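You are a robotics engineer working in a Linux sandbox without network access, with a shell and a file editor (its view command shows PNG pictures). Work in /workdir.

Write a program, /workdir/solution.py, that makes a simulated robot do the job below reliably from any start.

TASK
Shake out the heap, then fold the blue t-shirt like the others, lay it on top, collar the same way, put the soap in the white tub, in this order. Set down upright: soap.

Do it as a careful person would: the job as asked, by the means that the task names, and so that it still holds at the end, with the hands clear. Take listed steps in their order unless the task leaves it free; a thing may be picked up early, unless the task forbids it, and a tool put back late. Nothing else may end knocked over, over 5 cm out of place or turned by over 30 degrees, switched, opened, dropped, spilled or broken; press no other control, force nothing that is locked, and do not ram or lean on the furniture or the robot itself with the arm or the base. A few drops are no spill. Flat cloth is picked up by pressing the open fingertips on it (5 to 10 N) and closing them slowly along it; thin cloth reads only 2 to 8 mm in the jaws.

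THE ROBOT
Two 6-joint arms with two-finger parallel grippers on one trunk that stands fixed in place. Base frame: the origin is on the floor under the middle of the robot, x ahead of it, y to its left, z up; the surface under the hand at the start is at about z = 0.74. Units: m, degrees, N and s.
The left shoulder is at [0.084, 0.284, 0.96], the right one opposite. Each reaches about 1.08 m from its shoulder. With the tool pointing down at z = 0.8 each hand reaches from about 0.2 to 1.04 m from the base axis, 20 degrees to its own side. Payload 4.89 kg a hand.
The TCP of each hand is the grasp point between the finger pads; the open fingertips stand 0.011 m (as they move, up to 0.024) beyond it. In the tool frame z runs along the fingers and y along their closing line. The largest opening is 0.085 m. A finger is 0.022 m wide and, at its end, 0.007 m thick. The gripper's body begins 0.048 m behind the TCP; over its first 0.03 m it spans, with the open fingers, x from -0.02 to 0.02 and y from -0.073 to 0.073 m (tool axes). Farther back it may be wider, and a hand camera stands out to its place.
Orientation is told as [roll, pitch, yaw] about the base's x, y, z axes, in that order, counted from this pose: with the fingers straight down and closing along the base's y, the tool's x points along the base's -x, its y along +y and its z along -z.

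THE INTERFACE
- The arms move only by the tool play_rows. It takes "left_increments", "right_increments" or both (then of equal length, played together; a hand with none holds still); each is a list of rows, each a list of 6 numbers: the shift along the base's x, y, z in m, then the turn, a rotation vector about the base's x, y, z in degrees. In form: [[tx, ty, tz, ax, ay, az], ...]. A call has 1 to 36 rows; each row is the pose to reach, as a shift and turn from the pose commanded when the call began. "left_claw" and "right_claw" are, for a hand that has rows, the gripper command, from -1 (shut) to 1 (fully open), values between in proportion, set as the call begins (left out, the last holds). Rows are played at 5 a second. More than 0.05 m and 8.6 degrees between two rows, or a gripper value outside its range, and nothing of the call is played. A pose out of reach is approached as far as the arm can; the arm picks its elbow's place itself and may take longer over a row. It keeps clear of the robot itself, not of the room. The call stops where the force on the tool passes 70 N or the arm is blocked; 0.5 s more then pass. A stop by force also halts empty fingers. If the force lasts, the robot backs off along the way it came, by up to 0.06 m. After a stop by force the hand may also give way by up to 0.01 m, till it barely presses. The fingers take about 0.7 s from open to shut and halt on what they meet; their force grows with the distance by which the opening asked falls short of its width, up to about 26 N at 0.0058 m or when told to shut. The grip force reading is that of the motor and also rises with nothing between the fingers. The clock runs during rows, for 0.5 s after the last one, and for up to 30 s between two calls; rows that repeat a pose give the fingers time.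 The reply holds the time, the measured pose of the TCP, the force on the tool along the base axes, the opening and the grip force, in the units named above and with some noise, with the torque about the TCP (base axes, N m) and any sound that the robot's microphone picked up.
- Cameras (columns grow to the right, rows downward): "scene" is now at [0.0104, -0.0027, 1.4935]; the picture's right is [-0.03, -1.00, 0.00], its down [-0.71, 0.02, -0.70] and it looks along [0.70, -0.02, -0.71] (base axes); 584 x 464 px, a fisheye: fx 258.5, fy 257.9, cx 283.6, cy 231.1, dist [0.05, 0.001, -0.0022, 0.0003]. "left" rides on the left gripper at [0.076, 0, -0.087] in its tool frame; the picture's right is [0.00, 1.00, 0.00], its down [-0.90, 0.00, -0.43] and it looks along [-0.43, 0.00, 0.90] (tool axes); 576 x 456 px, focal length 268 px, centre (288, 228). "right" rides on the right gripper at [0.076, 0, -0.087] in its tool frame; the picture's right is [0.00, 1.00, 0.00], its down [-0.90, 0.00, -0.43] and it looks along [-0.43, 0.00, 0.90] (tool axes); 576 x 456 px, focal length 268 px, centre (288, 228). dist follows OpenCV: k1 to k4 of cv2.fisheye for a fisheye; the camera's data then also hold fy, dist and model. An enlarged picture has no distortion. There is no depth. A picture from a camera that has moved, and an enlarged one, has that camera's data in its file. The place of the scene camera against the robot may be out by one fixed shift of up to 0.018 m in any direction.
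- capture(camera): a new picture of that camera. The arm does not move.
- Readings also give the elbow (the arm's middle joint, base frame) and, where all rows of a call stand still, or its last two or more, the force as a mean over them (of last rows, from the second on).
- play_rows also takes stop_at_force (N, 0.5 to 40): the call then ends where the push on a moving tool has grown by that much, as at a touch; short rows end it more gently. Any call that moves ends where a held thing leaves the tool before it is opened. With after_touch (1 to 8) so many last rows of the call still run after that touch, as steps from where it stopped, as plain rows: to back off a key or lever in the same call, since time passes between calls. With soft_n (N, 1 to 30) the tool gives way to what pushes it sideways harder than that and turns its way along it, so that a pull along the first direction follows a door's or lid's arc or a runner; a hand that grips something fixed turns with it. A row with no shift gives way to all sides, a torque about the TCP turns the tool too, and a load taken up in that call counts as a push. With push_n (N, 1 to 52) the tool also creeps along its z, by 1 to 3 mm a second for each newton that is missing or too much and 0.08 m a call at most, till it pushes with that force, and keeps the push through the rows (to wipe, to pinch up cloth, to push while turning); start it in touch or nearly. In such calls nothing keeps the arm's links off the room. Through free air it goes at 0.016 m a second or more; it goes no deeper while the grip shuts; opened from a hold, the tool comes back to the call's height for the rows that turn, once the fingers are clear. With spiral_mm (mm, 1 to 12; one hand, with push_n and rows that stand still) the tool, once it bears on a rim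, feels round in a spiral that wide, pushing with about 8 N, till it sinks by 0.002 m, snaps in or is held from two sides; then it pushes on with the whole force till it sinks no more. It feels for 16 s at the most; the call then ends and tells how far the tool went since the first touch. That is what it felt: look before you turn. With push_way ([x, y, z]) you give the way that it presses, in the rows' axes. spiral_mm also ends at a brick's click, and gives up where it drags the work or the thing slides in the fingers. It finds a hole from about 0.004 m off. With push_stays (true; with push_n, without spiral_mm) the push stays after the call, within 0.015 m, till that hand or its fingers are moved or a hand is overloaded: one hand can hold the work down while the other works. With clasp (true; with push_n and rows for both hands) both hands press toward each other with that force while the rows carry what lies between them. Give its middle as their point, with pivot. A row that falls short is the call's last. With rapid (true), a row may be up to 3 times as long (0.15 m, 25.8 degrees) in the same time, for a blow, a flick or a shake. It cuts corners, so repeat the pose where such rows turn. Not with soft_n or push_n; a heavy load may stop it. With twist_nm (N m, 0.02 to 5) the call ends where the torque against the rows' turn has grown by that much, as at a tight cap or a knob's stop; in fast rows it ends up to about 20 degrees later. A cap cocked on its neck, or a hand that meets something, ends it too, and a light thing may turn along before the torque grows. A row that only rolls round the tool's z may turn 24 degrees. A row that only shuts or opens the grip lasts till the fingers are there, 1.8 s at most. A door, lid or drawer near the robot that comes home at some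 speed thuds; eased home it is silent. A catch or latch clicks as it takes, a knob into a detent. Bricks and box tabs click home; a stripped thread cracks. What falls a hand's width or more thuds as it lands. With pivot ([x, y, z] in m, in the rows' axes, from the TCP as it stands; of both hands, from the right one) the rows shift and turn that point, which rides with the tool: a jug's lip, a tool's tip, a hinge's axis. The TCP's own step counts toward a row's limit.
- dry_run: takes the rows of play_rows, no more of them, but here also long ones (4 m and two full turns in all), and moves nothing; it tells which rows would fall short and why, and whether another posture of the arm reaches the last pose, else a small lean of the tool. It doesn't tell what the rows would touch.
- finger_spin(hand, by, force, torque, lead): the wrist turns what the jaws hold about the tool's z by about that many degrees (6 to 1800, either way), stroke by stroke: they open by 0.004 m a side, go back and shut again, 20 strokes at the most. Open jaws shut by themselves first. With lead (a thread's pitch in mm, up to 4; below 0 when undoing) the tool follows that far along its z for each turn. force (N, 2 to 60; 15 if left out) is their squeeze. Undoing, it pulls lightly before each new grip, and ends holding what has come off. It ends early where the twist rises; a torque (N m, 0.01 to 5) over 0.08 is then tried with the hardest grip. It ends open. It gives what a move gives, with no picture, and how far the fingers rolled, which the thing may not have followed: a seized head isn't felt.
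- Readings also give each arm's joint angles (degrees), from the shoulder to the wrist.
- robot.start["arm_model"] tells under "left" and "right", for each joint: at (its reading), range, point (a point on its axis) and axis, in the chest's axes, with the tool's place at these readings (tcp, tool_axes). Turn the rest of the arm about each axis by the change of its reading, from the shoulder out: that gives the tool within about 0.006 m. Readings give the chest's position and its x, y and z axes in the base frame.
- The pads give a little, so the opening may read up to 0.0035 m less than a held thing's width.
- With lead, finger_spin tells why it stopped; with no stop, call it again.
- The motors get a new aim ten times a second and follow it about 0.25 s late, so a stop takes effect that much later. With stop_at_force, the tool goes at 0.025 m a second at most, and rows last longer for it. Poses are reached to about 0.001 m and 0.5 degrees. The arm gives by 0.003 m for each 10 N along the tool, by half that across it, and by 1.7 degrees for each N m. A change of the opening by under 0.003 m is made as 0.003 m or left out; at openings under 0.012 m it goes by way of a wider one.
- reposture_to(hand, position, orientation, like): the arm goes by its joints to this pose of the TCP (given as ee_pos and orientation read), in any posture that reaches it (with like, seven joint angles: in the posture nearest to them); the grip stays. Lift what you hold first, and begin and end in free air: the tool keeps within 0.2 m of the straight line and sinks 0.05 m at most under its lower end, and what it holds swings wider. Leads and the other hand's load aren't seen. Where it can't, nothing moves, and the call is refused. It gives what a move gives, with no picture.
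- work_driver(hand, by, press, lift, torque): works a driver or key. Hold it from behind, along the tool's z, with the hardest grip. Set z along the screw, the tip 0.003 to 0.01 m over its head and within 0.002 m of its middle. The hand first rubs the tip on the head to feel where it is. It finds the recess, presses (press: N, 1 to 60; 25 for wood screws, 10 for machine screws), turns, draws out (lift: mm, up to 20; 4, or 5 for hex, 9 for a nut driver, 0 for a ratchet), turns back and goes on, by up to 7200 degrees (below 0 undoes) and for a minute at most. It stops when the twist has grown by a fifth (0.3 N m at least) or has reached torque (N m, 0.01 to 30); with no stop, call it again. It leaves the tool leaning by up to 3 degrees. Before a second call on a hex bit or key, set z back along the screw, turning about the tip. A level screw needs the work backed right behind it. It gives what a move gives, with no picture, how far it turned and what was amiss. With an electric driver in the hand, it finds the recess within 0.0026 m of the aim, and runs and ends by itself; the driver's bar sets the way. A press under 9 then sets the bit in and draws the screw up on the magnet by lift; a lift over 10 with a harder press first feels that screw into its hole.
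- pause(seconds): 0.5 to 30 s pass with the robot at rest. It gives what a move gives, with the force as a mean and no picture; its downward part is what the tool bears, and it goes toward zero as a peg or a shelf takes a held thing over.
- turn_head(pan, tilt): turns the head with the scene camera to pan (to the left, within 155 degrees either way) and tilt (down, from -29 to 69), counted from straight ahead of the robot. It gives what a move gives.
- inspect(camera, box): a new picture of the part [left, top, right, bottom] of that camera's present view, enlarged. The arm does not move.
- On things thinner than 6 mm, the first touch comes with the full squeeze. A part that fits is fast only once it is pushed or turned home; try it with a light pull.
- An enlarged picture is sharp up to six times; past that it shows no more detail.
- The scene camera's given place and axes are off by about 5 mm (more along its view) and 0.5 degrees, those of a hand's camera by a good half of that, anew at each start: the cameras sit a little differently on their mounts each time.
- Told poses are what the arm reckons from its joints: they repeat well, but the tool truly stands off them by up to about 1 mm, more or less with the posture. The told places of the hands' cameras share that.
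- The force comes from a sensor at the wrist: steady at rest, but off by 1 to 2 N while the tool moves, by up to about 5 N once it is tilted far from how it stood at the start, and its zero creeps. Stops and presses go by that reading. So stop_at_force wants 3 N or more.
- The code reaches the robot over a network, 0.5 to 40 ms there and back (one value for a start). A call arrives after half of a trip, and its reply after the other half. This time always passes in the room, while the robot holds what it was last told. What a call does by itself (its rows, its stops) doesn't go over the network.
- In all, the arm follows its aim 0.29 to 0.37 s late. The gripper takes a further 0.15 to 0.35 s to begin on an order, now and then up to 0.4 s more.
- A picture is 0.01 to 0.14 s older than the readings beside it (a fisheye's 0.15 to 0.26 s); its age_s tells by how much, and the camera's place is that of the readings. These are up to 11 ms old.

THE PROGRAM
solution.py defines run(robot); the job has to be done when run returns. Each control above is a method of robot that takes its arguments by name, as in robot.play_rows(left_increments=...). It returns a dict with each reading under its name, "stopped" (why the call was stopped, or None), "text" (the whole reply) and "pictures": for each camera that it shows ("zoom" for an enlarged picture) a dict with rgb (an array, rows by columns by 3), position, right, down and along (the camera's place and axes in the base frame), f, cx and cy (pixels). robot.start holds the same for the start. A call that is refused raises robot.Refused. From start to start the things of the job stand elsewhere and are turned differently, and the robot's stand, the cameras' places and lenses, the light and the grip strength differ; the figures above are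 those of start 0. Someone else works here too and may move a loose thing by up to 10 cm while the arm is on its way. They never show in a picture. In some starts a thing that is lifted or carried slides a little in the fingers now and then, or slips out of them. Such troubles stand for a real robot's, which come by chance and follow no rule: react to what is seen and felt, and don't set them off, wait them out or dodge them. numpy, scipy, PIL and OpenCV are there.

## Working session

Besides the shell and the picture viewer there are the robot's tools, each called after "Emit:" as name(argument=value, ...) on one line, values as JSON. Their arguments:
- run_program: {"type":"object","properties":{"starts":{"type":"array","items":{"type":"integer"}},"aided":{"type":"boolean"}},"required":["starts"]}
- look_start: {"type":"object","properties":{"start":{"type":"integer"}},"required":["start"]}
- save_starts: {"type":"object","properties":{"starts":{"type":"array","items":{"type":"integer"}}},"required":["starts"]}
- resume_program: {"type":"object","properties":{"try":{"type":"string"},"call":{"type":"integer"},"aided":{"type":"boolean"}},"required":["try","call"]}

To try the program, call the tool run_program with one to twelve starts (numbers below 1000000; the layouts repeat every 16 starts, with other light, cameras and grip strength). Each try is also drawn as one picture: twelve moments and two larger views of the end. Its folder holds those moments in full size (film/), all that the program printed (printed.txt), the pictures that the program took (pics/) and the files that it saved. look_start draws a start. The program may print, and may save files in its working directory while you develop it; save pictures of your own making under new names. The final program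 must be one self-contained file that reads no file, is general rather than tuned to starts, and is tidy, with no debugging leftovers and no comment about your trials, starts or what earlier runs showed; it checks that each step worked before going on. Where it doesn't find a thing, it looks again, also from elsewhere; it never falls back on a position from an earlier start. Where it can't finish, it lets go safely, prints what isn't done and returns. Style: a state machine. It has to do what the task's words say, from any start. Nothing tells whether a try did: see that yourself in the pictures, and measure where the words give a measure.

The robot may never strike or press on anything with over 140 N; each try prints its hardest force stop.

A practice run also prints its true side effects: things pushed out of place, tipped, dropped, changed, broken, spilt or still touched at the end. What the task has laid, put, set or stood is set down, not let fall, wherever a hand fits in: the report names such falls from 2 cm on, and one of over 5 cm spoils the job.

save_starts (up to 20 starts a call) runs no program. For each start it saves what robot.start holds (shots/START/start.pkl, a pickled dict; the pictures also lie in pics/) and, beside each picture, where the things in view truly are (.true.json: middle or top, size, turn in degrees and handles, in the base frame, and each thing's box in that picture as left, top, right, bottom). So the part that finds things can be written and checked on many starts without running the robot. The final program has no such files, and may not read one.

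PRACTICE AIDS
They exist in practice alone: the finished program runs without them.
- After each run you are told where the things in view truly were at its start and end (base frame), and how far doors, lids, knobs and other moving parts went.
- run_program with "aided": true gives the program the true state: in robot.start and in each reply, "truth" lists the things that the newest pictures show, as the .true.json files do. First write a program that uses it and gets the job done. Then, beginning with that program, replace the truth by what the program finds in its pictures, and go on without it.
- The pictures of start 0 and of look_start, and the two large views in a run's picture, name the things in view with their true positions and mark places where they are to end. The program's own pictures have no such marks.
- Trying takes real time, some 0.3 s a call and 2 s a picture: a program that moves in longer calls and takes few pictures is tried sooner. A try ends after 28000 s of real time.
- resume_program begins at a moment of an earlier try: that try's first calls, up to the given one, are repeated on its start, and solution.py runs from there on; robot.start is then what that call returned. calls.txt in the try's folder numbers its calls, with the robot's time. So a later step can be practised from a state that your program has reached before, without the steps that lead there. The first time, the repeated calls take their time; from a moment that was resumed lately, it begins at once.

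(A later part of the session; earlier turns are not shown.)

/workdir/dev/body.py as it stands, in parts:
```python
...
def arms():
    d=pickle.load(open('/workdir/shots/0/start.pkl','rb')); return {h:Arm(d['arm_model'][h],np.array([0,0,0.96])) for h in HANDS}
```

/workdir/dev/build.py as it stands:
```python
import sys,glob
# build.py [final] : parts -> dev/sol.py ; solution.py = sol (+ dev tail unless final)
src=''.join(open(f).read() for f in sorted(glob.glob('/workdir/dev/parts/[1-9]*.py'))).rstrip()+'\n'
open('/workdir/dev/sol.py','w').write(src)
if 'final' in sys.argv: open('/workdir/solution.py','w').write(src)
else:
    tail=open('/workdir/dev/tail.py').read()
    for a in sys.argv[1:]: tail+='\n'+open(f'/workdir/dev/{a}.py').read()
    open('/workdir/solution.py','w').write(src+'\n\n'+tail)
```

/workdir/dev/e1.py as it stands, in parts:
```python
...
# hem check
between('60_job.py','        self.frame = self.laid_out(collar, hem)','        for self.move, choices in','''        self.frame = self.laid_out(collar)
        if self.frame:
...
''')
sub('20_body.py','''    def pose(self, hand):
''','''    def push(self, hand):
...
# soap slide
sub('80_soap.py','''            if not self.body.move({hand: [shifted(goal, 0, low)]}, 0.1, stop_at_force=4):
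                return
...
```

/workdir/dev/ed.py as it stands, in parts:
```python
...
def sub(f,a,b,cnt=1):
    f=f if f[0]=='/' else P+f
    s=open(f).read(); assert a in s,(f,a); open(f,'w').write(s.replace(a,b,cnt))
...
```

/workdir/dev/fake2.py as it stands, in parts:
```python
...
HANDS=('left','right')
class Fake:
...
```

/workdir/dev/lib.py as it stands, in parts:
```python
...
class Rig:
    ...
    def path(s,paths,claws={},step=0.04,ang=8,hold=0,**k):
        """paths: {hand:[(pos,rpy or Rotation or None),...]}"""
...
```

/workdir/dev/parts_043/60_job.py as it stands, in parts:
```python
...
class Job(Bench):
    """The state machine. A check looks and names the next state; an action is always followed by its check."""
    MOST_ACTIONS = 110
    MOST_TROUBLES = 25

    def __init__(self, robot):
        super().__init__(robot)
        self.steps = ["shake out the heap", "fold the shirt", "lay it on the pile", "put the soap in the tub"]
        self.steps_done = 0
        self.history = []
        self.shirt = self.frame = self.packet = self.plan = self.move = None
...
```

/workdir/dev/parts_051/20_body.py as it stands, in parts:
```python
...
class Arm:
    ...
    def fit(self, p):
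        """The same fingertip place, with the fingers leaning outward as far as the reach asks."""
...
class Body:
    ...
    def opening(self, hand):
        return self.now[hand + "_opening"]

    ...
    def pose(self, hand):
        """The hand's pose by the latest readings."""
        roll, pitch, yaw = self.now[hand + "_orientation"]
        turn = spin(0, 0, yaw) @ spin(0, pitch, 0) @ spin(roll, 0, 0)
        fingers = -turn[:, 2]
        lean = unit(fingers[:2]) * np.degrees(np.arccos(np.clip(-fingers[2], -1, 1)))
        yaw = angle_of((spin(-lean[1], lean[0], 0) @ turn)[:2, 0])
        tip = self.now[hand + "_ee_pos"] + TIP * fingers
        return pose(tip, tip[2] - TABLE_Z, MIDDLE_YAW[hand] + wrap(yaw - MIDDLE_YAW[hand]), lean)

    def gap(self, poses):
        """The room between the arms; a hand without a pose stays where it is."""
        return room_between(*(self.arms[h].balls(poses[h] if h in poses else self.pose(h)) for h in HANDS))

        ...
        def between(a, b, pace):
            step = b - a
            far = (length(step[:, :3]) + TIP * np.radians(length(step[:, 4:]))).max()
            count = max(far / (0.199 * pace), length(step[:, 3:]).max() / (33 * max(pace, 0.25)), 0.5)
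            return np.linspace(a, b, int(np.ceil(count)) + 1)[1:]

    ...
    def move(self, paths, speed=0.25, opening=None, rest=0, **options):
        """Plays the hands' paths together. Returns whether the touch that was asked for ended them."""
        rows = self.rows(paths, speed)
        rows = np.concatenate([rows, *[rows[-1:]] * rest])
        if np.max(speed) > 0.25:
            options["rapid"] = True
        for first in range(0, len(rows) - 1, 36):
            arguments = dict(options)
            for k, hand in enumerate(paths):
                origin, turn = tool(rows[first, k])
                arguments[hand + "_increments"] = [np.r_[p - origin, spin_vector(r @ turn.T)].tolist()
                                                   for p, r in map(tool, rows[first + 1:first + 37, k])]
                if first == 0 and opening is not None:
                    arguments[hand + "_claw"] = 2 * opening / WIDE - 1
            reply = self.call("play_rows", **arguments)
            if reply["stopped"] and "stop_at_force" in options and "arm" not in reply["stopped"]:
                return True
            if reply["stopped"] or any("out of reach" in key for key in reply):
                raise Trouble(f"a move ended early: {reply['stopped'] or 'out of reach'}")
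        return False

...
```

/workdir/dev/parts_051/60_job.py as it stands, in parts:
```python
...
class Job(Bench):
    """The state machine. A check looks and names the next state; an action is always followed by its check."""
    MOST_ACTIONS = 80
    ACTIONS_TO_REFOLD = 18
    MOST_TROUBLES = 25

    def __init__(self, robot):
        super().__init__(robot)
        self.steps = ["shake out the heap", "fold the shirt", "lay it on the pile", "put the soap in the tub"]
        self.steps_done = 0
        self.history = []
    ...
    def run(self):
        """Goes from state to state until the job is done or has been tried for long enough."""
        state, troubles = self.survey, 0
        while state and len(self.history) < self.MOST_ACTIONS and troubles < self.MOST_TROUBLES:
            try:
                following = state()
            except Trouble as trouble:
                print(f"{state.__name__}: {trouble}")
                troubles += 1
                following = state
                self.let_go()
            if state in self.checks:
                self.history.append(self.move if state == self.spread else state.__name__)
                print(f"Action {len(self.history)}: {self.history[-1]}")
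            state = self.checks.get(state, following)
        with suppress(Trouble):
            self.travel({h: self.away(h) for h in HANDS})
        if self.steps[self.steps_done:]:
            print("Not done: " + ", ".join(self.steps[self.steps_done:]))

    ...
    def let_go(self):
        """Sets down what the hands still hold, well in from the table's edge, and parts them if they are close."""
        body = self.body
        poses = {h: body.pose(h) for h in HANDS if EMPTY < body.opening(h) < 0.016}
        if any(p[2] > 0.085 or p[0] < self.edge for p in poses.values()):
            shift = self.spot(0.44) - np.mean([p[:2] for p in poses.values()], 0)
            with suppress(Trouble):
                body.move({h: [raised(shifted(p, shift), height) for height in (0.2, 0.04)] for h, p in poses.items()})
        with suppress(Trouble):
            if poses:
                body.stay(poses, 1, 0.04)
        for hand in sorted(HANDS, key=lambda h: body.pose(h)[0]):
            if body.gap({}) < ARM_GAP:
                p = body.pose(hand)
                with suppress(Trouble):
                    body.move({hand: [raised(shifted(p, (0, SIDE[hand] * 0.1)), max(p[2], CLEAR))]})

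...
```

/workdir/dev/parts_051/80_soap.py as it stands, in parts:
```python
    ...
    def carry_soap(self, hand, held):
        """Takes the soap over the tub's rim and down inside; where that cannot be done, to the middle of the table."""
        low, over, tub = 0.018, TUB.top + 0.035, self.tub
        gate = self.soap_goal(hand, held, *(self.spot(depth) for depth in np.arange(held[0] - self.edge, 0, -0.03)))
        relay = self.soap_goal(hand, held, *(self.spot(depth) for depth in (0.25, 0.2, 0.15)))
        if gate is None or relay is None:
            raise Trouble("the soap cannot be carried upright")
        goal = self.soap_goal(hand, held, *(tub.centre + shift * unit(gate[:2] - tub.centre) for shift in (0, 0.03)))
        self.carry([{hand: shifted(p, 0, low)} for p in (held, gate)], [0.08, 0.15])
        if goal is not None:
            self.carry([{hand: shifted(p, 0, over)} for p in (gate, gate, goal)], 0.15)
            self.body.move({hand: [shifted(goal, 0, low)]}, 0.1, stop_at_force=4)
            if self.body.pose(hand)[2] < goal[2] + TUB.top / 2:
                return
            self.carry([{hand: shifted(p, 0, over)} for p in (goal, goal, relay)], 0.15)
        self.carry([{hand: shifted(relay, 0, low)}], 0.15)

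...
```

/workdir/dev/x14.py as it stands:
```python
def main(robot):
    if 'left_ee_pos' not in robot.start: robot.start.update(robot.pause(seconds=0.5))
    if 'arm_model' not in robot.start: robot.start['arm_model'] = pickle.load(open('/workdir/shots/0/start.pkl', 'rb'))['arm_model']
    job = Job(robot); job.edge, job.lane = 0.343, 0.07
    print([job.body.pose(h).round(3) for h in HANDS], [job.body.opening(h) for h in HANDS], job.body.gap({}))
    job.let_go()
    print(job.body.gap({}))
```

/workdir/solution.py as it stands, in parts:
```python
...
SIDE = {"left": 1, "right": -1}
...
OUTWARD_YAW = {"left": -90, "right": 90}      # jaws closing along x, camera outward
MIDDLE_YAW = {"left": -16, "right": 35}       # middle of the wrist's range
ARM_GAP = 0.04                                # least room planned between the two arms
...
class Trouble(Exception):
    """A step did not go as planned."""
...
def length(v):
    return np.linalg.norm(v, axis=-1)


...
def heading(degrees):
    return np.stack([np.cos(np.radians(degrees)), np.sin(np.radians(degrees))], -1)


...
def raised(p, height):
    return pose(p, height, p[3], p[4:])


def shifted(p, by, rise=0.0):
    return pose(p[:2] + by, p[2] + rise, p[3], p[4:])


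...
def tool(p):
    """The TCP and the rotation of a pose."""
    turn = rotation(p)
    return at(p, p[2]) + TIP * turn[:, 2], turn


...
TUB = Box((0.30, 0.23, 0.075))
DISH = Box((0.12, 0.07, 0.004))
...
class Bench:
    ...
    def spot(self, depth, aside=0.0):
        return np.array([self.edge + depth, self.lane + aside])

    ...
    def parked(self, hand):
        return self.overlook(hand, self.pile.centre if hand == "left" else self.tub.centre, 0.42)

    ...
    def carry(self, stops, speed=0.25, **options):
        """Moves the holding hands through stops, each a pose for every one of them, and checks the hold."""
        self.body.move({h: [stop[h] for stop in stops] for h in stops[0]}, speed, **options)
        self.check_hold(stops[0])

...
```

View /workdir/dev/v/b.png

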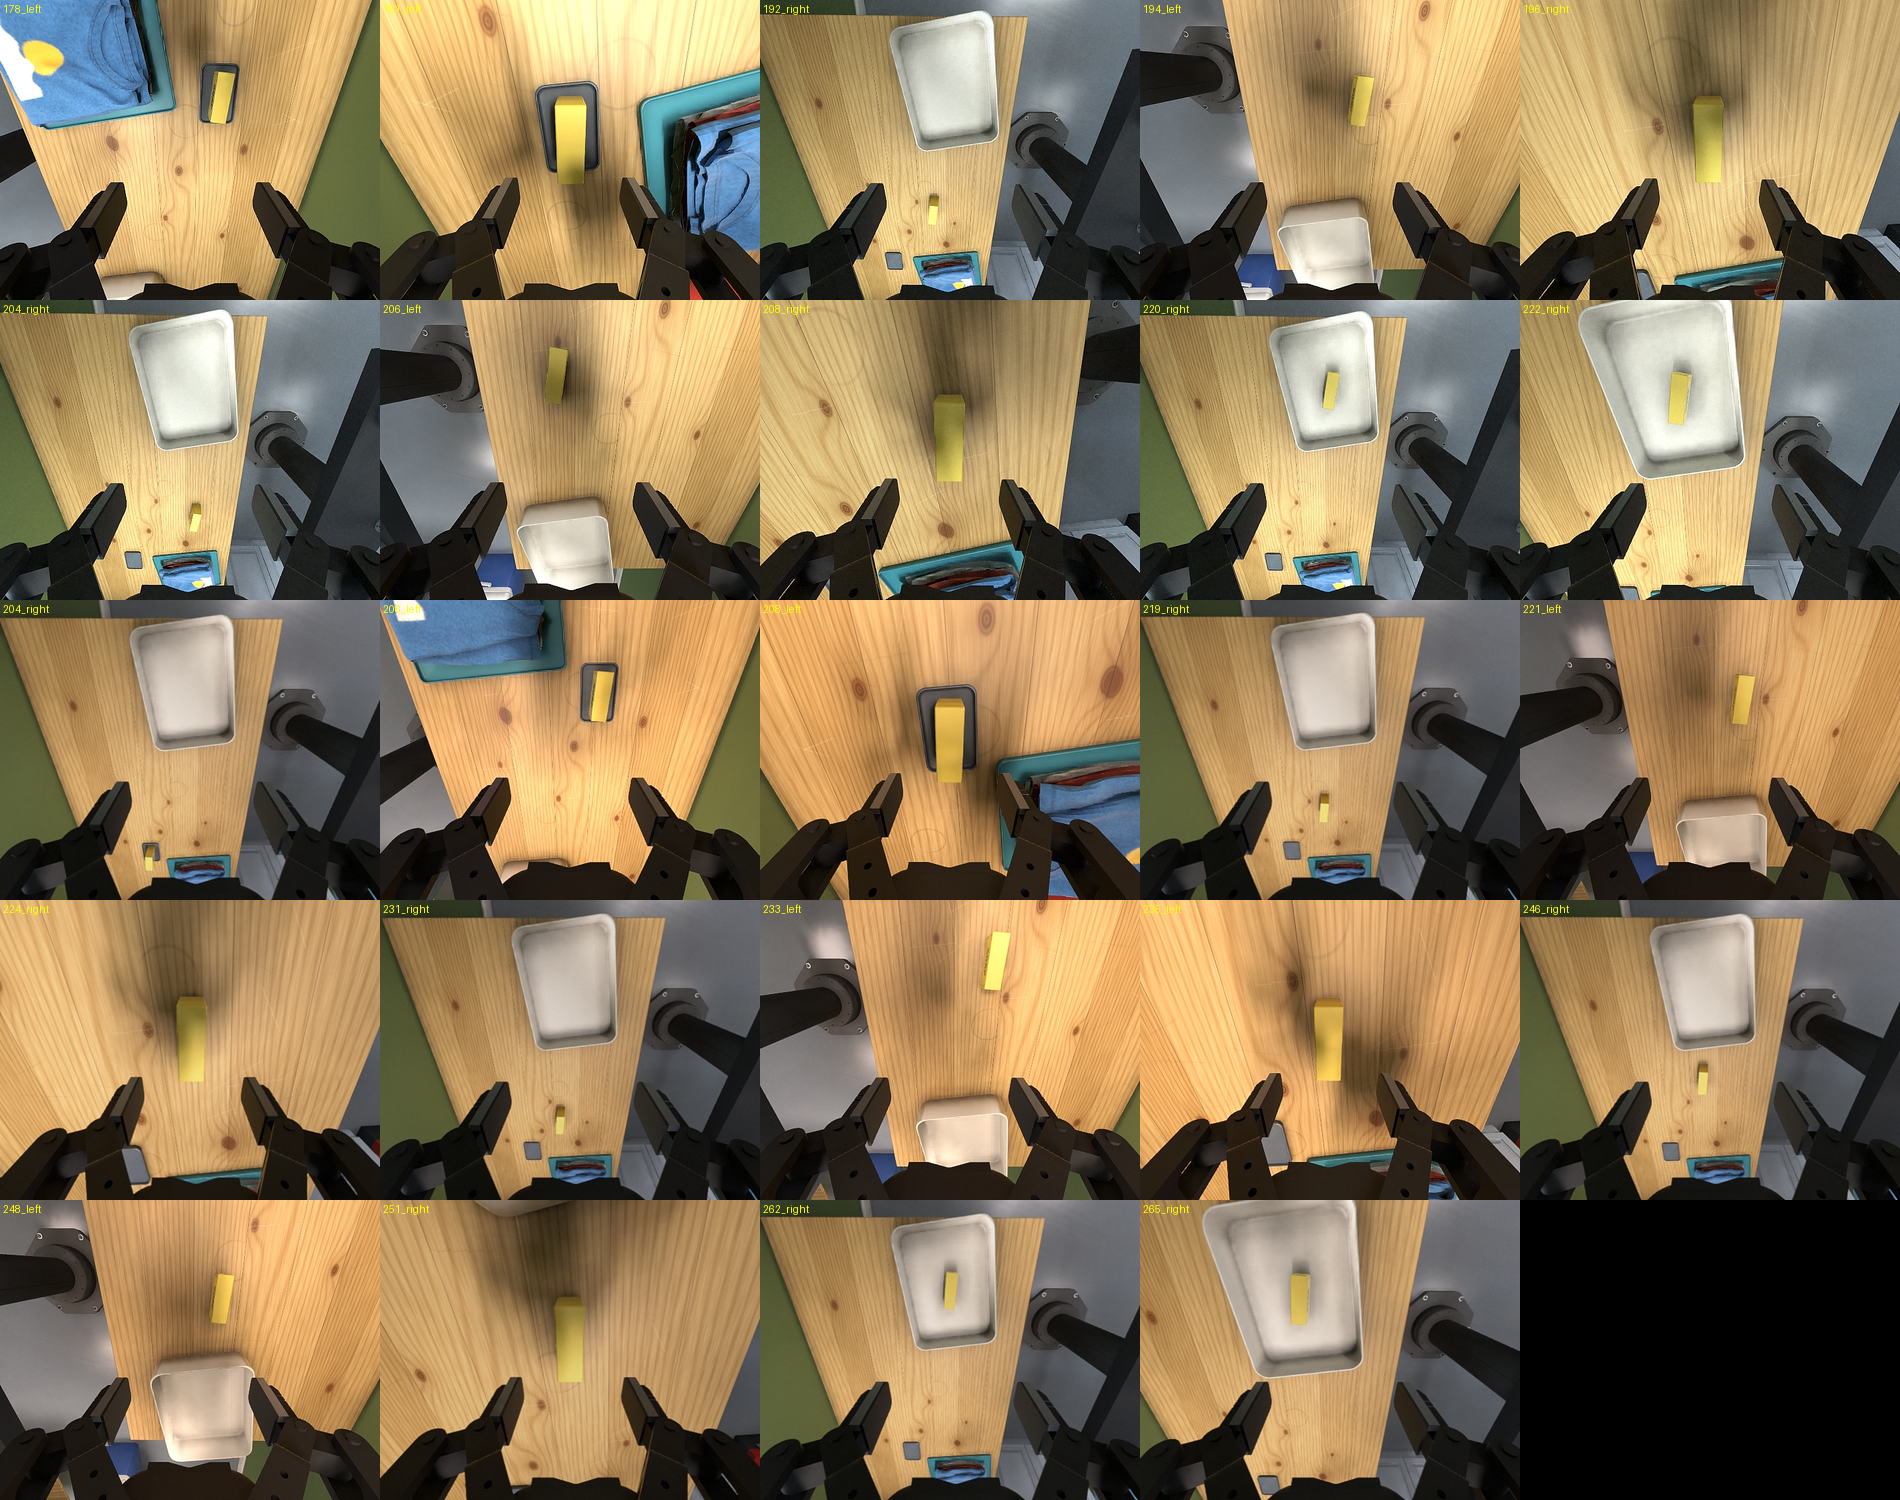

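```bash
cd /workdir/dev; cat > /tmp/e.py <<'EOF'
import sys; sys.path.insert(0,'/workdir/dev')
from ed import *
sub('20_body.py','''        rows = self.rows(paths, speed)
        rows = np.concatenate''','''        rows = self.rows(paths, speed)
        gaps = [self.gap(dict(zip(paths, row))) for row in rows]
        if min(gaps) < min(ARM_GAP / 3, gaps[0] - 0.003):
            raise Trouble("the arms would meet")
        rows = np.concatenate''')
between('60_job.py','        if any(p[2] > 0.085','        with suppress(Trouble):\n            if poses','''        if any(p[2] > 0.085 or p[0] < self.edge for p in poses.values()):
            for hand in set(HANDS) - set(poses):
                with suppress(Trouble):
                    body.move({hand: [shifted(body.pose(hand), (0, SIDE[hand] * 0.1), 0.08), self.parked(hand)]}, 0.4)
            shift = self.spot(0.44) - np.mean([p[:2] for p in poses.values()], 0)
            with suppress(Trouble):
                body.move({h: [raised(shifted(p, shift), height) for height in (0.2, 0.04)] for h, p in poses.items()})
''')
sub('80_soap.py','''        low, over, tub = 0.018, TUB.top + 0.035, self.tub
''','''        low, over_dish, over, tub = 0.018, 0.04, TUB.top + 0.035, self.tub
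''')
sub('80_soap.py','''        self.carry([{hand: shifted(p, 0, low)} for p in (held, gate)], [0.08, 0.15])
''','''        past = held + (gate - held) * DISH.size[0] / max(DISH.size[0], length(gate[:2] - held[:2]))
        way = [(held, over_dish), (held, over_dish), (past, over_dish), (past, low), (gate, low)]
        self.carry([{hand: shifted(p, 0, rise)} for p, rise in way], [0.1, 0.1, 0.15, 0.15, 0.15])
''')
sub('60_job.py','MOST_ACTIONS = 80','MOST_ACTIONS = 110')
EOF
python3 /tmp/e.py && python3 build.py final && diff solution_051.py ../solution.py; awk 'length>120' ../solution.py
cat > t_go.py <<'EOF'
from ds import *
from fake2 import Fake
from scipy.spatial.transform import Rotation
rng=np.random.default_rng(0)
def put(f,h,p,o):
    tcp,R=m.tool(p); f.st[h+'_ee_pos']=tcp.tolist(); f.st[h+'_orientation']=Rotation.from_matrix(R).as_euler('xyz',degrees=True).tolist(); f.st[h+'_opening']=o
n=bad=0; ref={}
while n<300:
    f=Fake(4); job=m.Job(f); job.edge=rng.uniform(0.33,0.5); job.lane=rng.uniform(0,0.13)
    job.pile=m.replace(m.PILE,centre=job.spot(0.18,0.42)); job.tub=m.replace(m.TUB,centre=job.spot(0.2,-0.4))
    turn=rng.uniform(-125,125); w=rng.uniform(0.2,0.46); t=rng.uniform(0,1)
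    c=job.spot(rng.uniform(0.2,0.45),rng.uniform(-0.05,0.05)); c=c+t*(job.spot(0.1)-c); way=m.heading(90-turn*(1-t))
    ps={h:job.body.arms[h].fit(m.pose(c+m.SIDE[h]*way*w/2,0.1+0.48*t**1.5,m.OUTWARD_YAW[h]/2-0.6*turn+rng.uniform(-70,70)+t*turn)) for h in m.HANDS}
    if job.body.gap(ps)<0.04 or min(p[0] for p in ps.values())<0.3 or any(abs(p[3]-m.MIDDLE_YAW[h])>150 for h,p in ps.items()): continue
    empty=m.HANDS[n%2]; n+=1
    for h in m.HANDS: put(f,h,ps[h],0.0 if h==empty else 0.003)
    job.body.now.update(f.st)
    log=[]; mv=job.body.move
    def move(*a,**k):
        try: return mv(*a,**k)
        except m.Trouble as e: log.append(list(a[0])); raise
    job.body.move=move
    job.let_go()
    if log: bad+=1; print('empty',empty,'turn %.0f t %.2f'%(turn,t),log,{h:p.round(2).tolist() for h,p in ps.items()})
print(n,bad)
EOF
python3 t_go.py | tail -30
```

```text
297a298,300
>         gaps = [self.gap(dict(zip(paths, row))) for row in rows]
>         if min(gaps) < min(ARM_GAP / 3, gaps[0] - 0.003):
>             raise Trouble("the arms would meet")
935c938
<     MOST_ACTIONS = 80
---
>     MOST_ACTIONS = 110
977a981,983
>             for hand in set(HANDS) - set(poses):
>                 with suppress(Trouble):
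>                     body.move({hand: [shifted(body.pose(hand), (0, SIDE[hand] * 0.1), 0.08), self.parked(hand)]}, 0.4)
1448c1454
<         low, over, tub = 0.018, TUB.top + 0.035, self.tub
---
>         low, over_dish, over, tub = 0.018, 0.04, TUB.top + 0.035, self.tub
1454c1460,1462
<         self.carry([{hand: shifted(p, 0, low)} for p in (held, gate)], [0.08, 0.15])
---
>         past = held + (gate - held) * DISH.size[0] / max(DISH.size[0], length(gate[:2] - held[:2]))
>         way = [(held, over_dish), (held, over_dish), (past, over_dish), (past, low), (gate, low)]
>         self.carry([{hand: shifted(p, 0, rise)} for p, rise in way], [0.1, 0.1, 0.15, 0.15, 0.15])
empty right turn -124 t 0.03 [['right'], ['left']] {'left': [0.68, -0.03, 0.1, 76.26, 0.0, 0.0], 'right': [1.04, 0.18, 0.1, 121.22, 54.63, 33.34]}
300 1
```

```bash
cd /workdir/dev; sed -i 's/    job.let_go()/    job.pile = replace(PILE, centre=np.array([0.54, 0.426])); job.tub = replace(TUB, centre=np.array([0.53, -0.33]))\n    job.let_go()/' x14.py; python3 build.py x14
```

```text
(no output)
```

Emit:
resume_program(try="051_start1025", call=25)

```text
start 1025: the program ran to its end; ended at 50 s after 3 calls; force stops 0; side effects: beach tee is still touched; picture: runs/053_start1025/film.png
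truly, at the start (base frame, m): blue t-shirt middle [0.597, 0.06, 0.775], its own corners (two of the hem, then the upper outer ends) [[0.678, 0.055, 0.742], [0.602, 0.037, 0.741], [0.58, 0.158, 0.741], [0.658, -0.013, 0.743]], the middle of its top edge [0.506, 0.113, 0.741], 17% lying open; soap middle [0.771, 0.432, 0.772], turned 93.0 degrees; wash tub top [0.531, -0.328, 0.744], turned -110.0 degrees; white tub middle [0.531, -0.328, 0.777], turned -110.0 degrees; folded red t-shirt middle [0.542, 0.426, 0.775], turned -85.0 degrees; folded white t-shirt middle [0.552, 0.432, 0.754], turned -87.0 degrees; t-shirt tray middle [0.546, 0.427, 0.746], turned -86.0 degrees; green shorts middle [0.527, 0.917, 0.777], its own corners (two of the hem, then the upper outer ends) [[0.475, 0.926, 0.745], [0.48, 0.809, 0.745], [0.588, 0.794, 0.747], [0.615, 0.944, 0.747]], the middle of its top edge [0.543, 0.839, 0.745], 18% lying open; red tub middle [0.526, 0.908, 0.777], turned -90.0 degrees
truly, at the end (base frame, m): blue t-shirt middle [0.725, 0.052, 0.768], its own corners (two of the hem, then the upper outer ends) [[0.646, 0.029, 0.788], [0.729, 0.051, 0.8], [0.696, 0.156, 0.758], [0.724, 0.083, 0.788]], the middle of its top edge [0.831, 0.13, 0.745], 21% lying open; soap middle [0.771, 0.432, 0.772], turned 93.0 degrees; small dish middle [0.771, 0.432, 0.745], turned 98.0 degrees; folded red t-shirt middle [0.542, 0.426, 0.775], turned -85.0 degrees; folded white t-shirt middle [0.552, 0.432, 0.754], turned -87.0 degrees; t-shirt tray middle [0.546, 0.427, 0.746], turned -86.0 degrees
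```

```bash
cd /workdir/runs; cat $(ls -d 05* | tail -1)/log.txt; cd ../dev; python3 build.py final; python3 -c "import ast;ast.parse(open('/workdir/solution.py').read())"; tail -4 ../solution.py
```

```text
[array([ 0.817,  0.158,  0.184,  6.266,  7.1  , -3.226]), array([ 5.40e-01,  8.00e-03,  1.85e-01, -1.46e+01, -1.01e-01, -3.87e-01])] [0.0, 0.0024] 0.13416914081268957
  #1 t46 l(0.540 0.406 0.419|-90 0 -0) F-0,-0,-0 o0.0
  #2 t49 r(0.783 0.070 0.041|-15 0 -0) F0,0,1 o2.4
  #3 t50 r(0.783 0.070 0.040|-15 -0 -0) F1,0,0 o40.1
0.33114924310834043
END real 28


def run(robot):
    Job(robot).run()
```

Emit:
run_program(starts=[1036,1037,1038,1039,1040,1041,1042,1043,1044,1045,1046,1047])

```text
start 1036: the program ran to its end; ended at 395 s after 206 calls; force stops 0; side effects: none; picture: runs/054_start1036/film.png
truly, at the start (base frame, m): blue t-shirt middle [0.765, 0.13, 0.775], its own corners (two of the hem, then the upper outer ends) [[0.684, 0.135, 0.742], [0.76, 0.153, 0.741], [0.782, 0.032, 0.741], [0.704, 0.203, 0.743]], the middle of its top edge [0.856, 0.077, 0.741], 17% lying open; soap middle [0.901, 0.401, 0.772], turned 85.0 degrees; wash tub top [0.731, -0.302, 0.744], turned -83.0 degrees; folded red t-shirt middle [0.672, 0.564, 0.775], turned -84.0 degrees; white tub middle [0.731, -0.302, 0.777], turned -83.0 degrees; folded white t-shirt middle [0.682, 0.571, 0.754], turned -86.0 degrees; t-shirt tray middle [0.676, 0.565, 0.746], turned -85.0 degrees
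truly, at the end (base frame, m): blue t-shirt middle [0.664, 0.558, 0.798], its own corners (two of the hem, then the upper outer ends) [[0.786, 0.621, 0.795], [0.793, 0.515, 0.789], [0.661, 0.473, 0.795], [0.642, 0.621, 0.794]], the middle of its top edge [0.779, 0.576, 0.793], 28% lying open; soap middle [0.73, -0.304, 0.772], turned 86.0 degrees; wash tub top [0.731, -0.302, 0.744], turned -83.0 degrees
Action 1: draw
Action 2: open
Action 3: open
Action 4: open
Action 5: shoulders
Action 6: hem
Action 7: smooth
Action 8: fold_side
Action 9: fold_side
Action 10: fold_half
Action 11: stack
Action 12: move_soap
move_soap: a move ended early: stopped in row 6 (right hand): the held thing left the tool; the commanded pose is now the measured one
Action 13: move_soap
move_soap: a move ended early: stopped in row 10 (right hand): the held thing left the tool; the commanded pose is now the measured one
Action 14: move_soap
Action 15: move_soap

start 1037: the program ran to its end; ended at 401 s after 197 calls; force stops 0; side effects: none; picture: runs/054_start1037/film.png
truly, at the start (base frame, m): blue t-shirt middle [0.697, 0.06, 0.775], its own corners (two of the hem, then the upper outer ends) [[0.778, 0.055, 0.742], [0.702, 0.037, 0.741], [0.68, 0.158, 0.741], [0.758, -0.013, 0.743]], the middle of its top edge [0.606, 0.113, 0.741], 17% lying open; soap middle [0.879, 0.326, 0.772], turned 162.0 degrees; wash tub top [0.658, -0.354, 0.744], turned -84.0 degrees; folded red t-shirt middle [0.615, 0.46, 0.775], turned -90.0 degrees; white tub middle [0.658, -0.354, 0.777], turned -84.0 degrees; folded white t-shirt middle [0.621, 0.462, 0.754], turned -91.0 degrees; t-shirt tray middle [0.619, 0.461, 0.746], turned -90.0 degrees; small dish middle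 [0.879, 0.326, 0.745], turned 167.0 degrees
truly, at the end (base frame, m): blue t-shirt middle [0.612, 0.464, 0.798], its own corners (two of the hem, then the upper outer ends) [[0.723, 0.512, 0.79], [0.722, 0.385, 0.792], [0.617, 0.427, 0.79], [0.59, 0.521, 0.803]], the middle of its top edge [0.726, 0.468, 0.79], 29% lying open; soap middle [0.657, -0.356, 0.772], turned 162.0 degrees; wash tub top [0.658, -0.354, 0.744], turned -84.0 degrees
Action 1: draw
Action 2: draw
Action 3: open
Action 4: open
Action 5: side
Action 6: hem
Action 7: open
Action 8: hem
Action 9: fold_side
Action 10: fold_side
Action 11: fold_half
Action 12: stack
Action 13: move_soap
Action 14: move_soap

start 1038: the program ran to its end; ended at 349 s after 180 calls; force stops 0; side effects: none; picture: runs/054_start1038/film.png
truly, at the start (base frame, m): blue t-shirt middle [0.765, 0.03, 0.775], its own corners (two of the hem, then the upper outer ends) [[0.684, 0.035, 0.742], [0.76, 0.053, 0.741], [0.782, -0.068, 0.741], [0.704, 0.103, 0.743]], the middle of its top edge [0.856, -0.023, 0.741], 17% lying open; soap middle [0.932, 0.332, 0.772], turned -156.0 degrees; wash tub top [0.68, -0.344, 0.744], turned -73.0 degrees; white tub middle [0.68, -0.344, 0.777], turned -73.0 degrees; folded red t-shirt middle [0.666, 0.455, 0.775], turned -93.0 degrees; folded white t-shirt middle [0.673, 0.455, 0.754], turned -94.0 degrees; t-shirt tray middle [0.67, 0.456, 0.746], turned -94.0 degrees
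truly, at the end (base frame, m): blue t-shirt middle [0.661, 0.455, 0.798], its own corners (two of the hem, then the upper outer ends) [[0.787, 0.513, 0.79], [0.765, 0.382, 0.789], [0.646, 0.401, 0.79], [0.641, 0.536, 0.795]], the middle of its top edge [0.775, 0.453, 0.794], 28% lying open; soap middle [0.679, -0.343, 0.772], turned -157.0 degrees; wash tub top [0.68, -0.344, 0.744], turned -73.0 degrees
Action 1: draw
Action 2: open
Action 3: open
Action 4: open
Action 5: shoulders
Action 6: hem
Action 7: smooth
Action 8: fold_side
Action 9: fold_side
Action 10: fold_half
Action 11: stack
Action 12: move_soap
Action 13: move_soap

start 1039: the program ran to its end; ended at 1010 s after 505 calls; force stops 0; side effects: none; picture: runs/054_start1039/film.png
truly, at the start (base frame, m): blue t-shirt middle [0.747, 0.01, 0.775], its own corners (two of the hem, then the upper outer ends) [[0.828, 0.005, 0.742], [0.752, -0.013, 0.741], [0.73, 0.108, 0.741], [0.808, -0.063, 0.743]], the middle of its top edge [0.656, 0.063, 0.741], 17% lying open; soap middle [0.926, 0.257, 0.772], turned 105.0 degrees; wash tub top [0.689, -0.361, 0.744], turned -88.0 degrees; white tub middle [0.689, -0.361, 0.777], turned -88.0 degrees; folded red t-shirt middle [0.681, 0.444, 0.775], turned -95.0 degrees
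truly, at the end (base frame, m): blue t-shirt middle [0.675, 0.444, 0.798], its own corners (two of the hem, then the upper outer ends) [[0.813, 0.5, 0.795], [0.777, 0.384, 0.791], [0.698, 0.398, 0.793], [0.655, 0.526, 0.794]], the middle of its top edge [0.786, 0.432, 0.794], 28% lying open; soap middle [0.684, -0.36, 0.772], turned 105.0 degrees; wash tub top [0.689, -0.361, 0.744], turned -88.0 degrees
Action 1: draw
Action 2: draw
Action 3: open
Action 4: draw
Action 5: shoulders
Action 6: open
Action 7: side
Action 8: open
Action 9: draw
Action 10: open
Action 11: open
Action 12: side
Action 13: side
Action 14: hem
Action 15: shoulders
Action 16: hem
Action 17: smooth
Action 18: fold_side
Action 19: fold_side
Action 20: fold_side
Action 21: fold_half
stack: a move ended early: out of reach
Action 22: stack
stack: a move ended early: out of reach
Action 23: stack
stack: a move ended early: out of reach
Action 24: stack
The fold is not neat: 
Action 25: retrieve
Action 26: draw
Action 27: draw
Action 28: draw
Action 29: open
Action 30: open
Action 31: shoulders
Action 32: hem
Action 33: smooth
Action 34: fold_side
Action 35: fold_side
Action 36: fold_half
Action 37: stack
Action 38: move_soap
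Action 39: move_soap

start 1040: the program ran to its end; ended at 304 s after 168 calls; force stops 0; side effects: none; picture: runs/054_start1040/film.png
truly, at the start (base frame, m): blue t-shirt middle [0.615, 0.13, 0.775], its own corners (two of the hem, then the upper outer ends) [[0.534, 0.135, 0.742], [0.61, 0.153, 0.741], [0.632, 0.032, 0.741], [0.554, 0.203, 0.743]], the middle of its top edge [0.706, 0.077, 0.741], 17% lying open; soap middle [0.763, 0.48, 0.772], turned 121.0 degrees; wash tub top [0.56, -0.245, 0.744], turned -102.0 degrees; folded red t-shirt middle [0.514, 0.503, 0.775], turned -87.0 degrees; folded white t-shirt middle [0.524, 0.507, 0.754], turned -88.0 degrees; white tub middle [0.56, -0.245, 0.777], turned -102.0 degrees; t-shirt tray middle [0.518, 0.504, 0.746], turned -88.0 degrees; small dish middle [0.763, 0.48, 0.745], turned 126.0 degrees
truly, at the end (base frame, m): blue t-shirt middle [0.508, 0.501, 0.799], its own corners (two of the hem, then the upper outer ends) [[0.62, 0.546, 0.794], [0.624, 0.445, 0.796], [0.524, 0.411, 0.797], [0.492, 0.57, 0.794]], the middle of its top edge [0.632, 0.503, 0.787], 28% lying open; soap middle [0.557, -0.242, 0.772], turned 120.0 degrees; wash tub top [0.56, -0.245, 0.744], turned -102.0 degrees; folded red t-shirt middle [0.514, 0.503, 0.775], turned -87.0 degrees
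Action 1: draw
Action 2: open
Action 3: open
Action 4: open
Action 5: shoulders
Action 6: hem
Action 7: smooth
Action 8: fold_side
Action 9: fold_side
Action 10: fold_half
Action 11: stack
Action 12: move_soap

start 1041: the program ran to its end; ended at 866 s after 440 calls; force stops 0; side effects: none; picture: runs/054_start1041/film.png
truly, at the start (base frame, m): blue t-shirt middle [0.597, 0.06, 0.775], its own corners (two of the hem, then the upper outer ends) [[0.678, 0.055, 0.742], [0.602, 0.037, 0.741], [0.58, 0.158, 0.741], [0.658, -0.013, 0.743]], the middle of its top edge [0.506, 0.113, 0.741], 17% lying open; soap middle [0.771, 0.432, 0.772], turned 93.0 degrees; wash tub top [0.531, -0.328, 0.744], turned -110.0 degrees; folded red t-shirt middle [0.542, 0.426, 0.775], turned -85.0 degrees; folded white t-shirt middle [0.552, 0.432, 0.754], turned -87.0 degrees; t-shirt tray middle [0.546, 0.427, 0.746], turned -86.0 degrees; small dish middle [0.771, 0.432, 0.745], turned 98.0 degrees; white tub middle [0.531, -0.328, 0.777], turned -110.0 degrees
truly, at the end (base frame, m): blue t-shirt middle [0.539, 0.425, 0.799], its own corners (two of the hem, then the upper outer ends) [[0.644, 0.467, 0.8], [0.634, 0.368, 0.799], [0.55, 0.371, 0.794], [0.537, 0.514, 0.807]], the middle of its top edge [0.659, 0.434, 0.788], 27% lying open; soap middle [0.529, -0.334, 0.772], turned 93.0 degrees; wash tub top [0.531, -0.328, 0.744], turned -110.0 degrees; green shorts middle [0.527, 0.917, 0.777], its own corners (two of the hem, then the upper outer ends) [[0.475, 0.926, 0.745], [0.48, 0.809, 0.745], [0.588, 0.794, 0.747], [0.615, 0.944, 0.747]], the middle of its top edge [0.543, 0.839, 0.745], 18% lying open
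Action 1: draw
Action 2: open
Action 3: open
Action 4: hem
Action 5: shoulders
Action 6: hem
Action 7: smooth
Action 8: fold_side
Action 9: fold_side
Action 10: fold_half
Action 11: stack
The shirt does not lie neatly on the pile: creases
Action 12: retrieve
Action 13: draw
Action 14: open
Action 15: open
Action 16: draw
Action 17: open
Action 18: open
Action 19: open
Action 20: draw
Action 21: open
Action 22: open
Action 23: open
Action 24: side
Action 25: shoulders
Action 26: hem
Action 27: smooth
Action 28: fold_side
Action 29: fold_side
Action 30: fold_half
Action 31: stack
move_soap: a move ended early: stopped in row 4 (left hand): the held thing left the tool; the commanded pose is now the measured one
Action 32: move_soap
Action 33: move_soap

start 1042: the program ran to its end; ended at 341 s after 176 calls; force stops 0; side effects: none; picture: runs/054_start1042/film.png
truly, at the start (base frame, m): blue t-shirt middle [0.697, 0.01, 0.775], its own corners (two of the hem, then the upper outer ends) [[0.778, 0.005, 0.742], [0.702, -0.013, 0.741], [0.68, 0.108, 0.741], [0.758, -0.063, 0.743]], the middle of its top edge [0.606, 0.063, 0.741], 17% lying open; soap middle [0.881, 0.311, 0.772], turned -59.0 degrees; wash tub top [0.641, -0.374, 0.744], turned -101.0 degrees; folded red t-shirt middle [0.632, 0.371, 0.775], turned -84.0 degrees; folded white t-shirt middle [0.642, 0.378, 0.754], turned -86.0 degrees; white tub middle [0.641, -0.374, 0.777], turned -101.0 degrees; t-shirt tray middle [0.636, 0.372, 0.746], turned -85.0 degrees; small dish middle [0.881, 0.311, 0.745], turned -54.0 degrees
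truly, at the end (base frame, m): blue t-shirt middle [0.63, 0.371, 0.799], its own corners (two of the hem, then the upper outer ends) [[0.741, 0.413, 0.799], [0.697, 0.306, 0.791], [0.613, 0.296, 0.798], [0.638, 0.439, 0.799]], the middle of its top edge [0.75, 0.382, 0.791], 28% lying open; soap middle [0.637, -0.375, 0.772], turned -58.0 degrees; wash tub top [0.641, -0.375, 0.744], turned -101.0 degrees; green shorts middle [0.627, 0.867, 0.777], its own corners (two of the hem, then the upper outer ends) [[0.575, 0.876, 0.745], [0.58, 0.759, 0.745], [0.688, 0.744, 0.747], [0.715, 0.894, 0.747]], the middle of its top edge [0.643, 0.789, 0.745], 18% lying open
Action 1: draw
Action 2: draw
Action 3: open
Action 4: open
Action 5: shoulders
Action 6: hem
Action 7: smooth
Action 8: fold_side
Action 9: fold_side
Action 10: fold_half
Action 11: stack
Action 12: move_soap
Action 13: move_soap

start 1043: the program ran to its end; ended at 709 s after 343 calls; force stops 0; side effects: none; picture: runs/054_start1043/film.png
truly, at the start (base frame, m): blue t-shirt middle [0.747, 0.11, 0.775], its own corners (two of the hem, then the upper outer ends) [[0.828, 0.105, 0.742], [0.752, 0.087, 0.741], [0.73, 0.208, 0.741], [0.808, 0.037, 0.743]], the middle of its top edge [0.656, 0.163, 0.741], 17% lying open; soap middle [0.932, 0.432, 0.772], turned 0.0 degrees; wash tub top [0.748, -0.309, 0.744], turned -84.0 degrees; folded red t-shirt middle [0.682, 0.527, 0.775], turned -91.0 degrees; folded white t-shirt middle [0.689, 0.528, 0.754], turned -93.0 degrees; t-shirt tray middle [0.686, 0.528, 0.746], turned -92.0 degrees; white tub middle [0.748, -0.309, 0.777], turned -84.0 degrees
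truly, at the end (base frame, m): blue t-shirt middle [0.674, 0.532, 0.799], its own corners (two of the hem, then the upper outer ends) [[0.8, 0.573, 0.8], [0.778, 0.45, 0.793], [0.634, 0.418, 0.802], [0.645, 0.617, 0.794]], the middle of its top edge [0.792, 0.527, 0.803], 27% lying open; soap middle [0.749, -0.314, 0.772], turned 0.0 degrees; wash tub top [0.749, -0.31, 0.744], turned -84.0 degrees
Action 1: draw
Action 2: open
Action 3: open
Action 4: side
Action 5: shoulders
Action 6: hem
Action 7: smooth
Action 8: fold_side
Action 9: fold_side
Action 10: fold_half
The fold is not neat: collar to the side, collar off the edge
Action 11: retrieve
spread: a move ended early: stopped in row 5 (left hand): the held thing left the tool; the commanded pose is now the measured one
Action 12: open
Action 13: open
Action 14: open
Action 15: draw
Action 16: open
Action 17: open
Action 18: shoulders
Action 19: hem
Action 20: smooth
Action 21: fold_side
Action 22: fold_side
Action 23: fold_half
Action 24: stack
Action 25: move_soap
Action 26: move_soap

start 1044: the program ran to its end; ended at 378 s after 192 calls; force stops 0; side effects: none; picture: runs/054_start1044/film.png
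truly, at the start (base frame, m): blue t-shirt middle [0.747, 0.01, 0.775], its own corners (two of the hem, then the upper outer ends) [[0.828, 0.005, 0.742], [0.752, -0.013, 0.741], [0.73, 0.108, 0.741], [0.808, -0.063, 0.743]], the middle of its top edge [0.656, 0.063, 0.741], 17% lying open; soap middle [0.943, 0.281, 0.772], turned 53.0 degrees; wash tub top [0.706, -0.36, 0.744], turned -68.0 degrees; white tub middle [0.706, -0.36, 0.777], turned -68.0 degrees; folded red t-shirt middle [0.677, 0.43, 0.775], turned -83.0 degrees; folded white t-shirt middle [0.687, 0.438, 0.754], turned -85.0 degrees; t-shirt tray middle [0.681, 0.431, 0.746], turned -84.0 degrees; small dish middle [0.943, 0.281, 0.745], turned 58.0 degrees
truly, at the end (base frame, m): blue t-shirt middle [0.67, 0.434, 0.799], its own corners (two of the hem, then the upper outer ends) [[0.789, 0.52, 0.794], [0.775, 0.388, 0.793], [0.667, 0.363, 0.794], [0.673, 0.511, 0.802]], the middle of its top edge [0.776, 0.456, 0.792], 28% lying open; soap middle [0.704, -0.36, 0.772], turned 53.0 degrees; wash tub top [0.706, -0.36, 0.744], turned -68.0 degrees
Action 1: draw
Action 2: draw
Action 3: open
Action 4: open
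Action 5: open
Action 6: hem
Action 7: smooth
Action 8: fold_side
Action 9: fold_side
Action 10: fold_half
Action 11: stack
Action 12: align
Action 13: move_soap
Action 14: move_soap

start 1045: the program ran to its end; ended at 393 s after 193 calls; force stops 0; side effects: none; picture: runs/054_start1045/film.png
truly, at the start (base frame, m): blue t-shirt middle [0.715, -0.02, 0.775], its own corners (two of the hem, then the upper outer ends) [[0.634, -0.015, 0.742], [0.71, 0.003, 0.741], [0.732, -0.118, 0.741], [0.654, 0.053, 0.743]], the middle of its top edge [0.806, -0.072, 0.741], 17% lying open; soap middle [0.887, 0.316, 0.772], turned 84.0 degrees; wash tub top [0.636, -0.45, 0.744], turned -80.0 degrees; white tub middle [0.636, -0.45, 0.777], turned -80.0 degrees; folded red t-shirt middle [0.628, 0.388, 0.775], turned -80.0 degrees; folded white t-shirt middle [0.638, 0.398, 0.754], turned -82.0 degrees; t-shirt tray middle [0.632, 0.39, 0.746], turned -81.0 degrees
truly, at the end (base frame, m): blue t-shirt middle [0.62, 0.387, 0.798], its own corners (two of the hem, then the upper outer ends) [[0.736, 0.449, 0.79], [0.733, 0.341, 0.793], [0.614, 0.325, 0.792], [0.565, 0.48, 0.798]], the middle of its top edge [0.74, 0.404, 0.79], 28% lying open; soap middle [0.638, -0.451, 0.772], turned 85.0 degrees; wash tub top [0.636, -0.45, 0.744], turned -80.0 degrees; green shorts middle [0.626, 0.818, 0.777], its own corners (two of the hem, then the upper outer ends) [[0.574, 0.827, 0.745], [0.579, 0.709, 0.745], [0.688, 0.695, 0.747], [0.714, 0.844, 0.747]], the middle of its top edge [0.643, 0.74, 0.745], 18% lying open; red tub middle [0.626, 0.808, 0.777], turned -90.0 degrees
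Action 1: draw
Action 2: draw
Action 3: open
Action 4: open
Action 5: side
Action 6: shoulders
Action 7: hem
Action 8: smooth
Action 9: fold_side
Action 10: fold_side
Action 11: fold_half
Action 12: stack
Action 13: move_soap
Action 14: move_soap

start 1046: the program ran to its end; ended at 508 s after 250 calls; force stops 0; side effects: none; picture: runs/054_start1046/film.png
truly, at the start (base frame, m): blue t-shirt middle [0.647, 0.11, 0.775], its own corners (two of the hem, then the upper outer ends) [[0.728, 0.105, 0.742], [0.652, 0.087, 0.741], [0.63, 0.208, 0.741], [0.708, 0.037, 0.743]], the middle of its top edge [0.556, 0.163, 0.741], 17% lying open; soap middle [0.813, 0.352, 0.772], turned 90.0 degrees; wash tub top [0.571, -0.243, 0.744], turned -73.0 degrees; white tub middle [0.571, -0.243, 0.777], turned -73.0 degrees; folded red t-shirt middle [0.576, 0.508, 0.775], turned -83.0 degrees; folded white t-shirt middle [0.586, 0.516, 0.754], turned -85.0 degrees; t-shirt tray middle [0.58, 0.509, 0.746], turned -84.0 degrees; small dish middle [0.813, 0.352, 0.745], turned 95.0 degrees
truly, at the end (base frame, m): blue t-shirt middle [0.567, 0.512, 0.798], its own corners (two of the hem, then the upper outer ends) [[0.685, 0.574, 0.792], [0.697, 0.472, 0.79], [0.56, 0.412, 0.802], [0.541, 0.565, 0.794]], the middle of its top edge [0.684, 0.521, 0.791], 27% lying open; soap middle [0.567, -0.25, 0.772], turned 94.0 degrees; wash tub top [0.571, -0.244, 0.744], turned -73.0 degrees; folded red t-shirt middle [0.576, 0.507, 0.775], turned -83.0 degrees
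Action 1: draw
Action 2: open
Action 3: open
Action 4: shoulders
Action 5: hem
Action 6: smooth
Action 7: fold_side
Action 8: fold_side
Action 9: draw
Action 10: open
Action 11: open
Action 12: shoulders
Action 13: hem
Action 14: smooth
Action 15: fold_side
Action 16: fold_side
Action 17: fold_half
Action 18: stack
Action 19: move_soap

start 1047: the program ran to its end; ended at 246 s after 131 calls; force stops 0; side effects: none; picture: runs/054_start1047/film.png
truly, at the start (base frame, m): blue t-shirt middle [0.614, 0.18, 0.775], its own corners (two of the hem, then the upper outer ends) [[0.534, 0.185, 0.742], [0.61, 0.203, 0.741], [0.632, 0.082, 0.741], [0.554, 0.253, 0.743]], the middle of its top edge [0.706, 0.127, 0.741], 17% lying open; soap middle [0.783, 0.414, 0.772], turned 127.0 degrees; wash tub top [0.576, -0.234, 0.744], turned -109.0 degrees; small dish middle [0.783, 0.414, 0.745], turned 132.0 degrees; folded red t-shirt middle [0.523, 0.545, 0.775], turned -87.0 degrees; folded white t-shirt middle [0.532, 0.549, 0.754], turned -88.0 degrees; t-shirt tray middle [0.527, 0.546, 0.746], turned -88.0 degrees; white tub middle [0.576, -0.234, 0.777], turned -109.0 degrees
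truly, at the end (base frame, m): blue t-shirt middle [0.515, 0.545, 0.798], its own corners (two of the hem, then the upper outer ends) [[0.637, 0.584, 0.802], [0.635, 0.501, 0.799], [0.498, 0.477, 0.8], [0.489, 0.649, 0.796]], the middle of its top edge [0.629, 0.547, 0.792], 29% lying open; soap middle [0.574, -0.236, 0.772], turned 127.0 degrees; wash tub top [0.576, -0.234, 0.744], turned -109.0 degrees; folded red t-shirt middle [0.523, 0.545, 0.775], turned -87.0 degrees; folded white t-shirt middle [0.532, 0.549, 0.754], turned -88.0 degrees
Action 1: draw
Action 2: open
Action 3: shoulders
Action 4: hem
Action 5: fold_side
Action 6: fold_side
Action 7: fold_half
Action 8: stack
Action 9: move_soap
```

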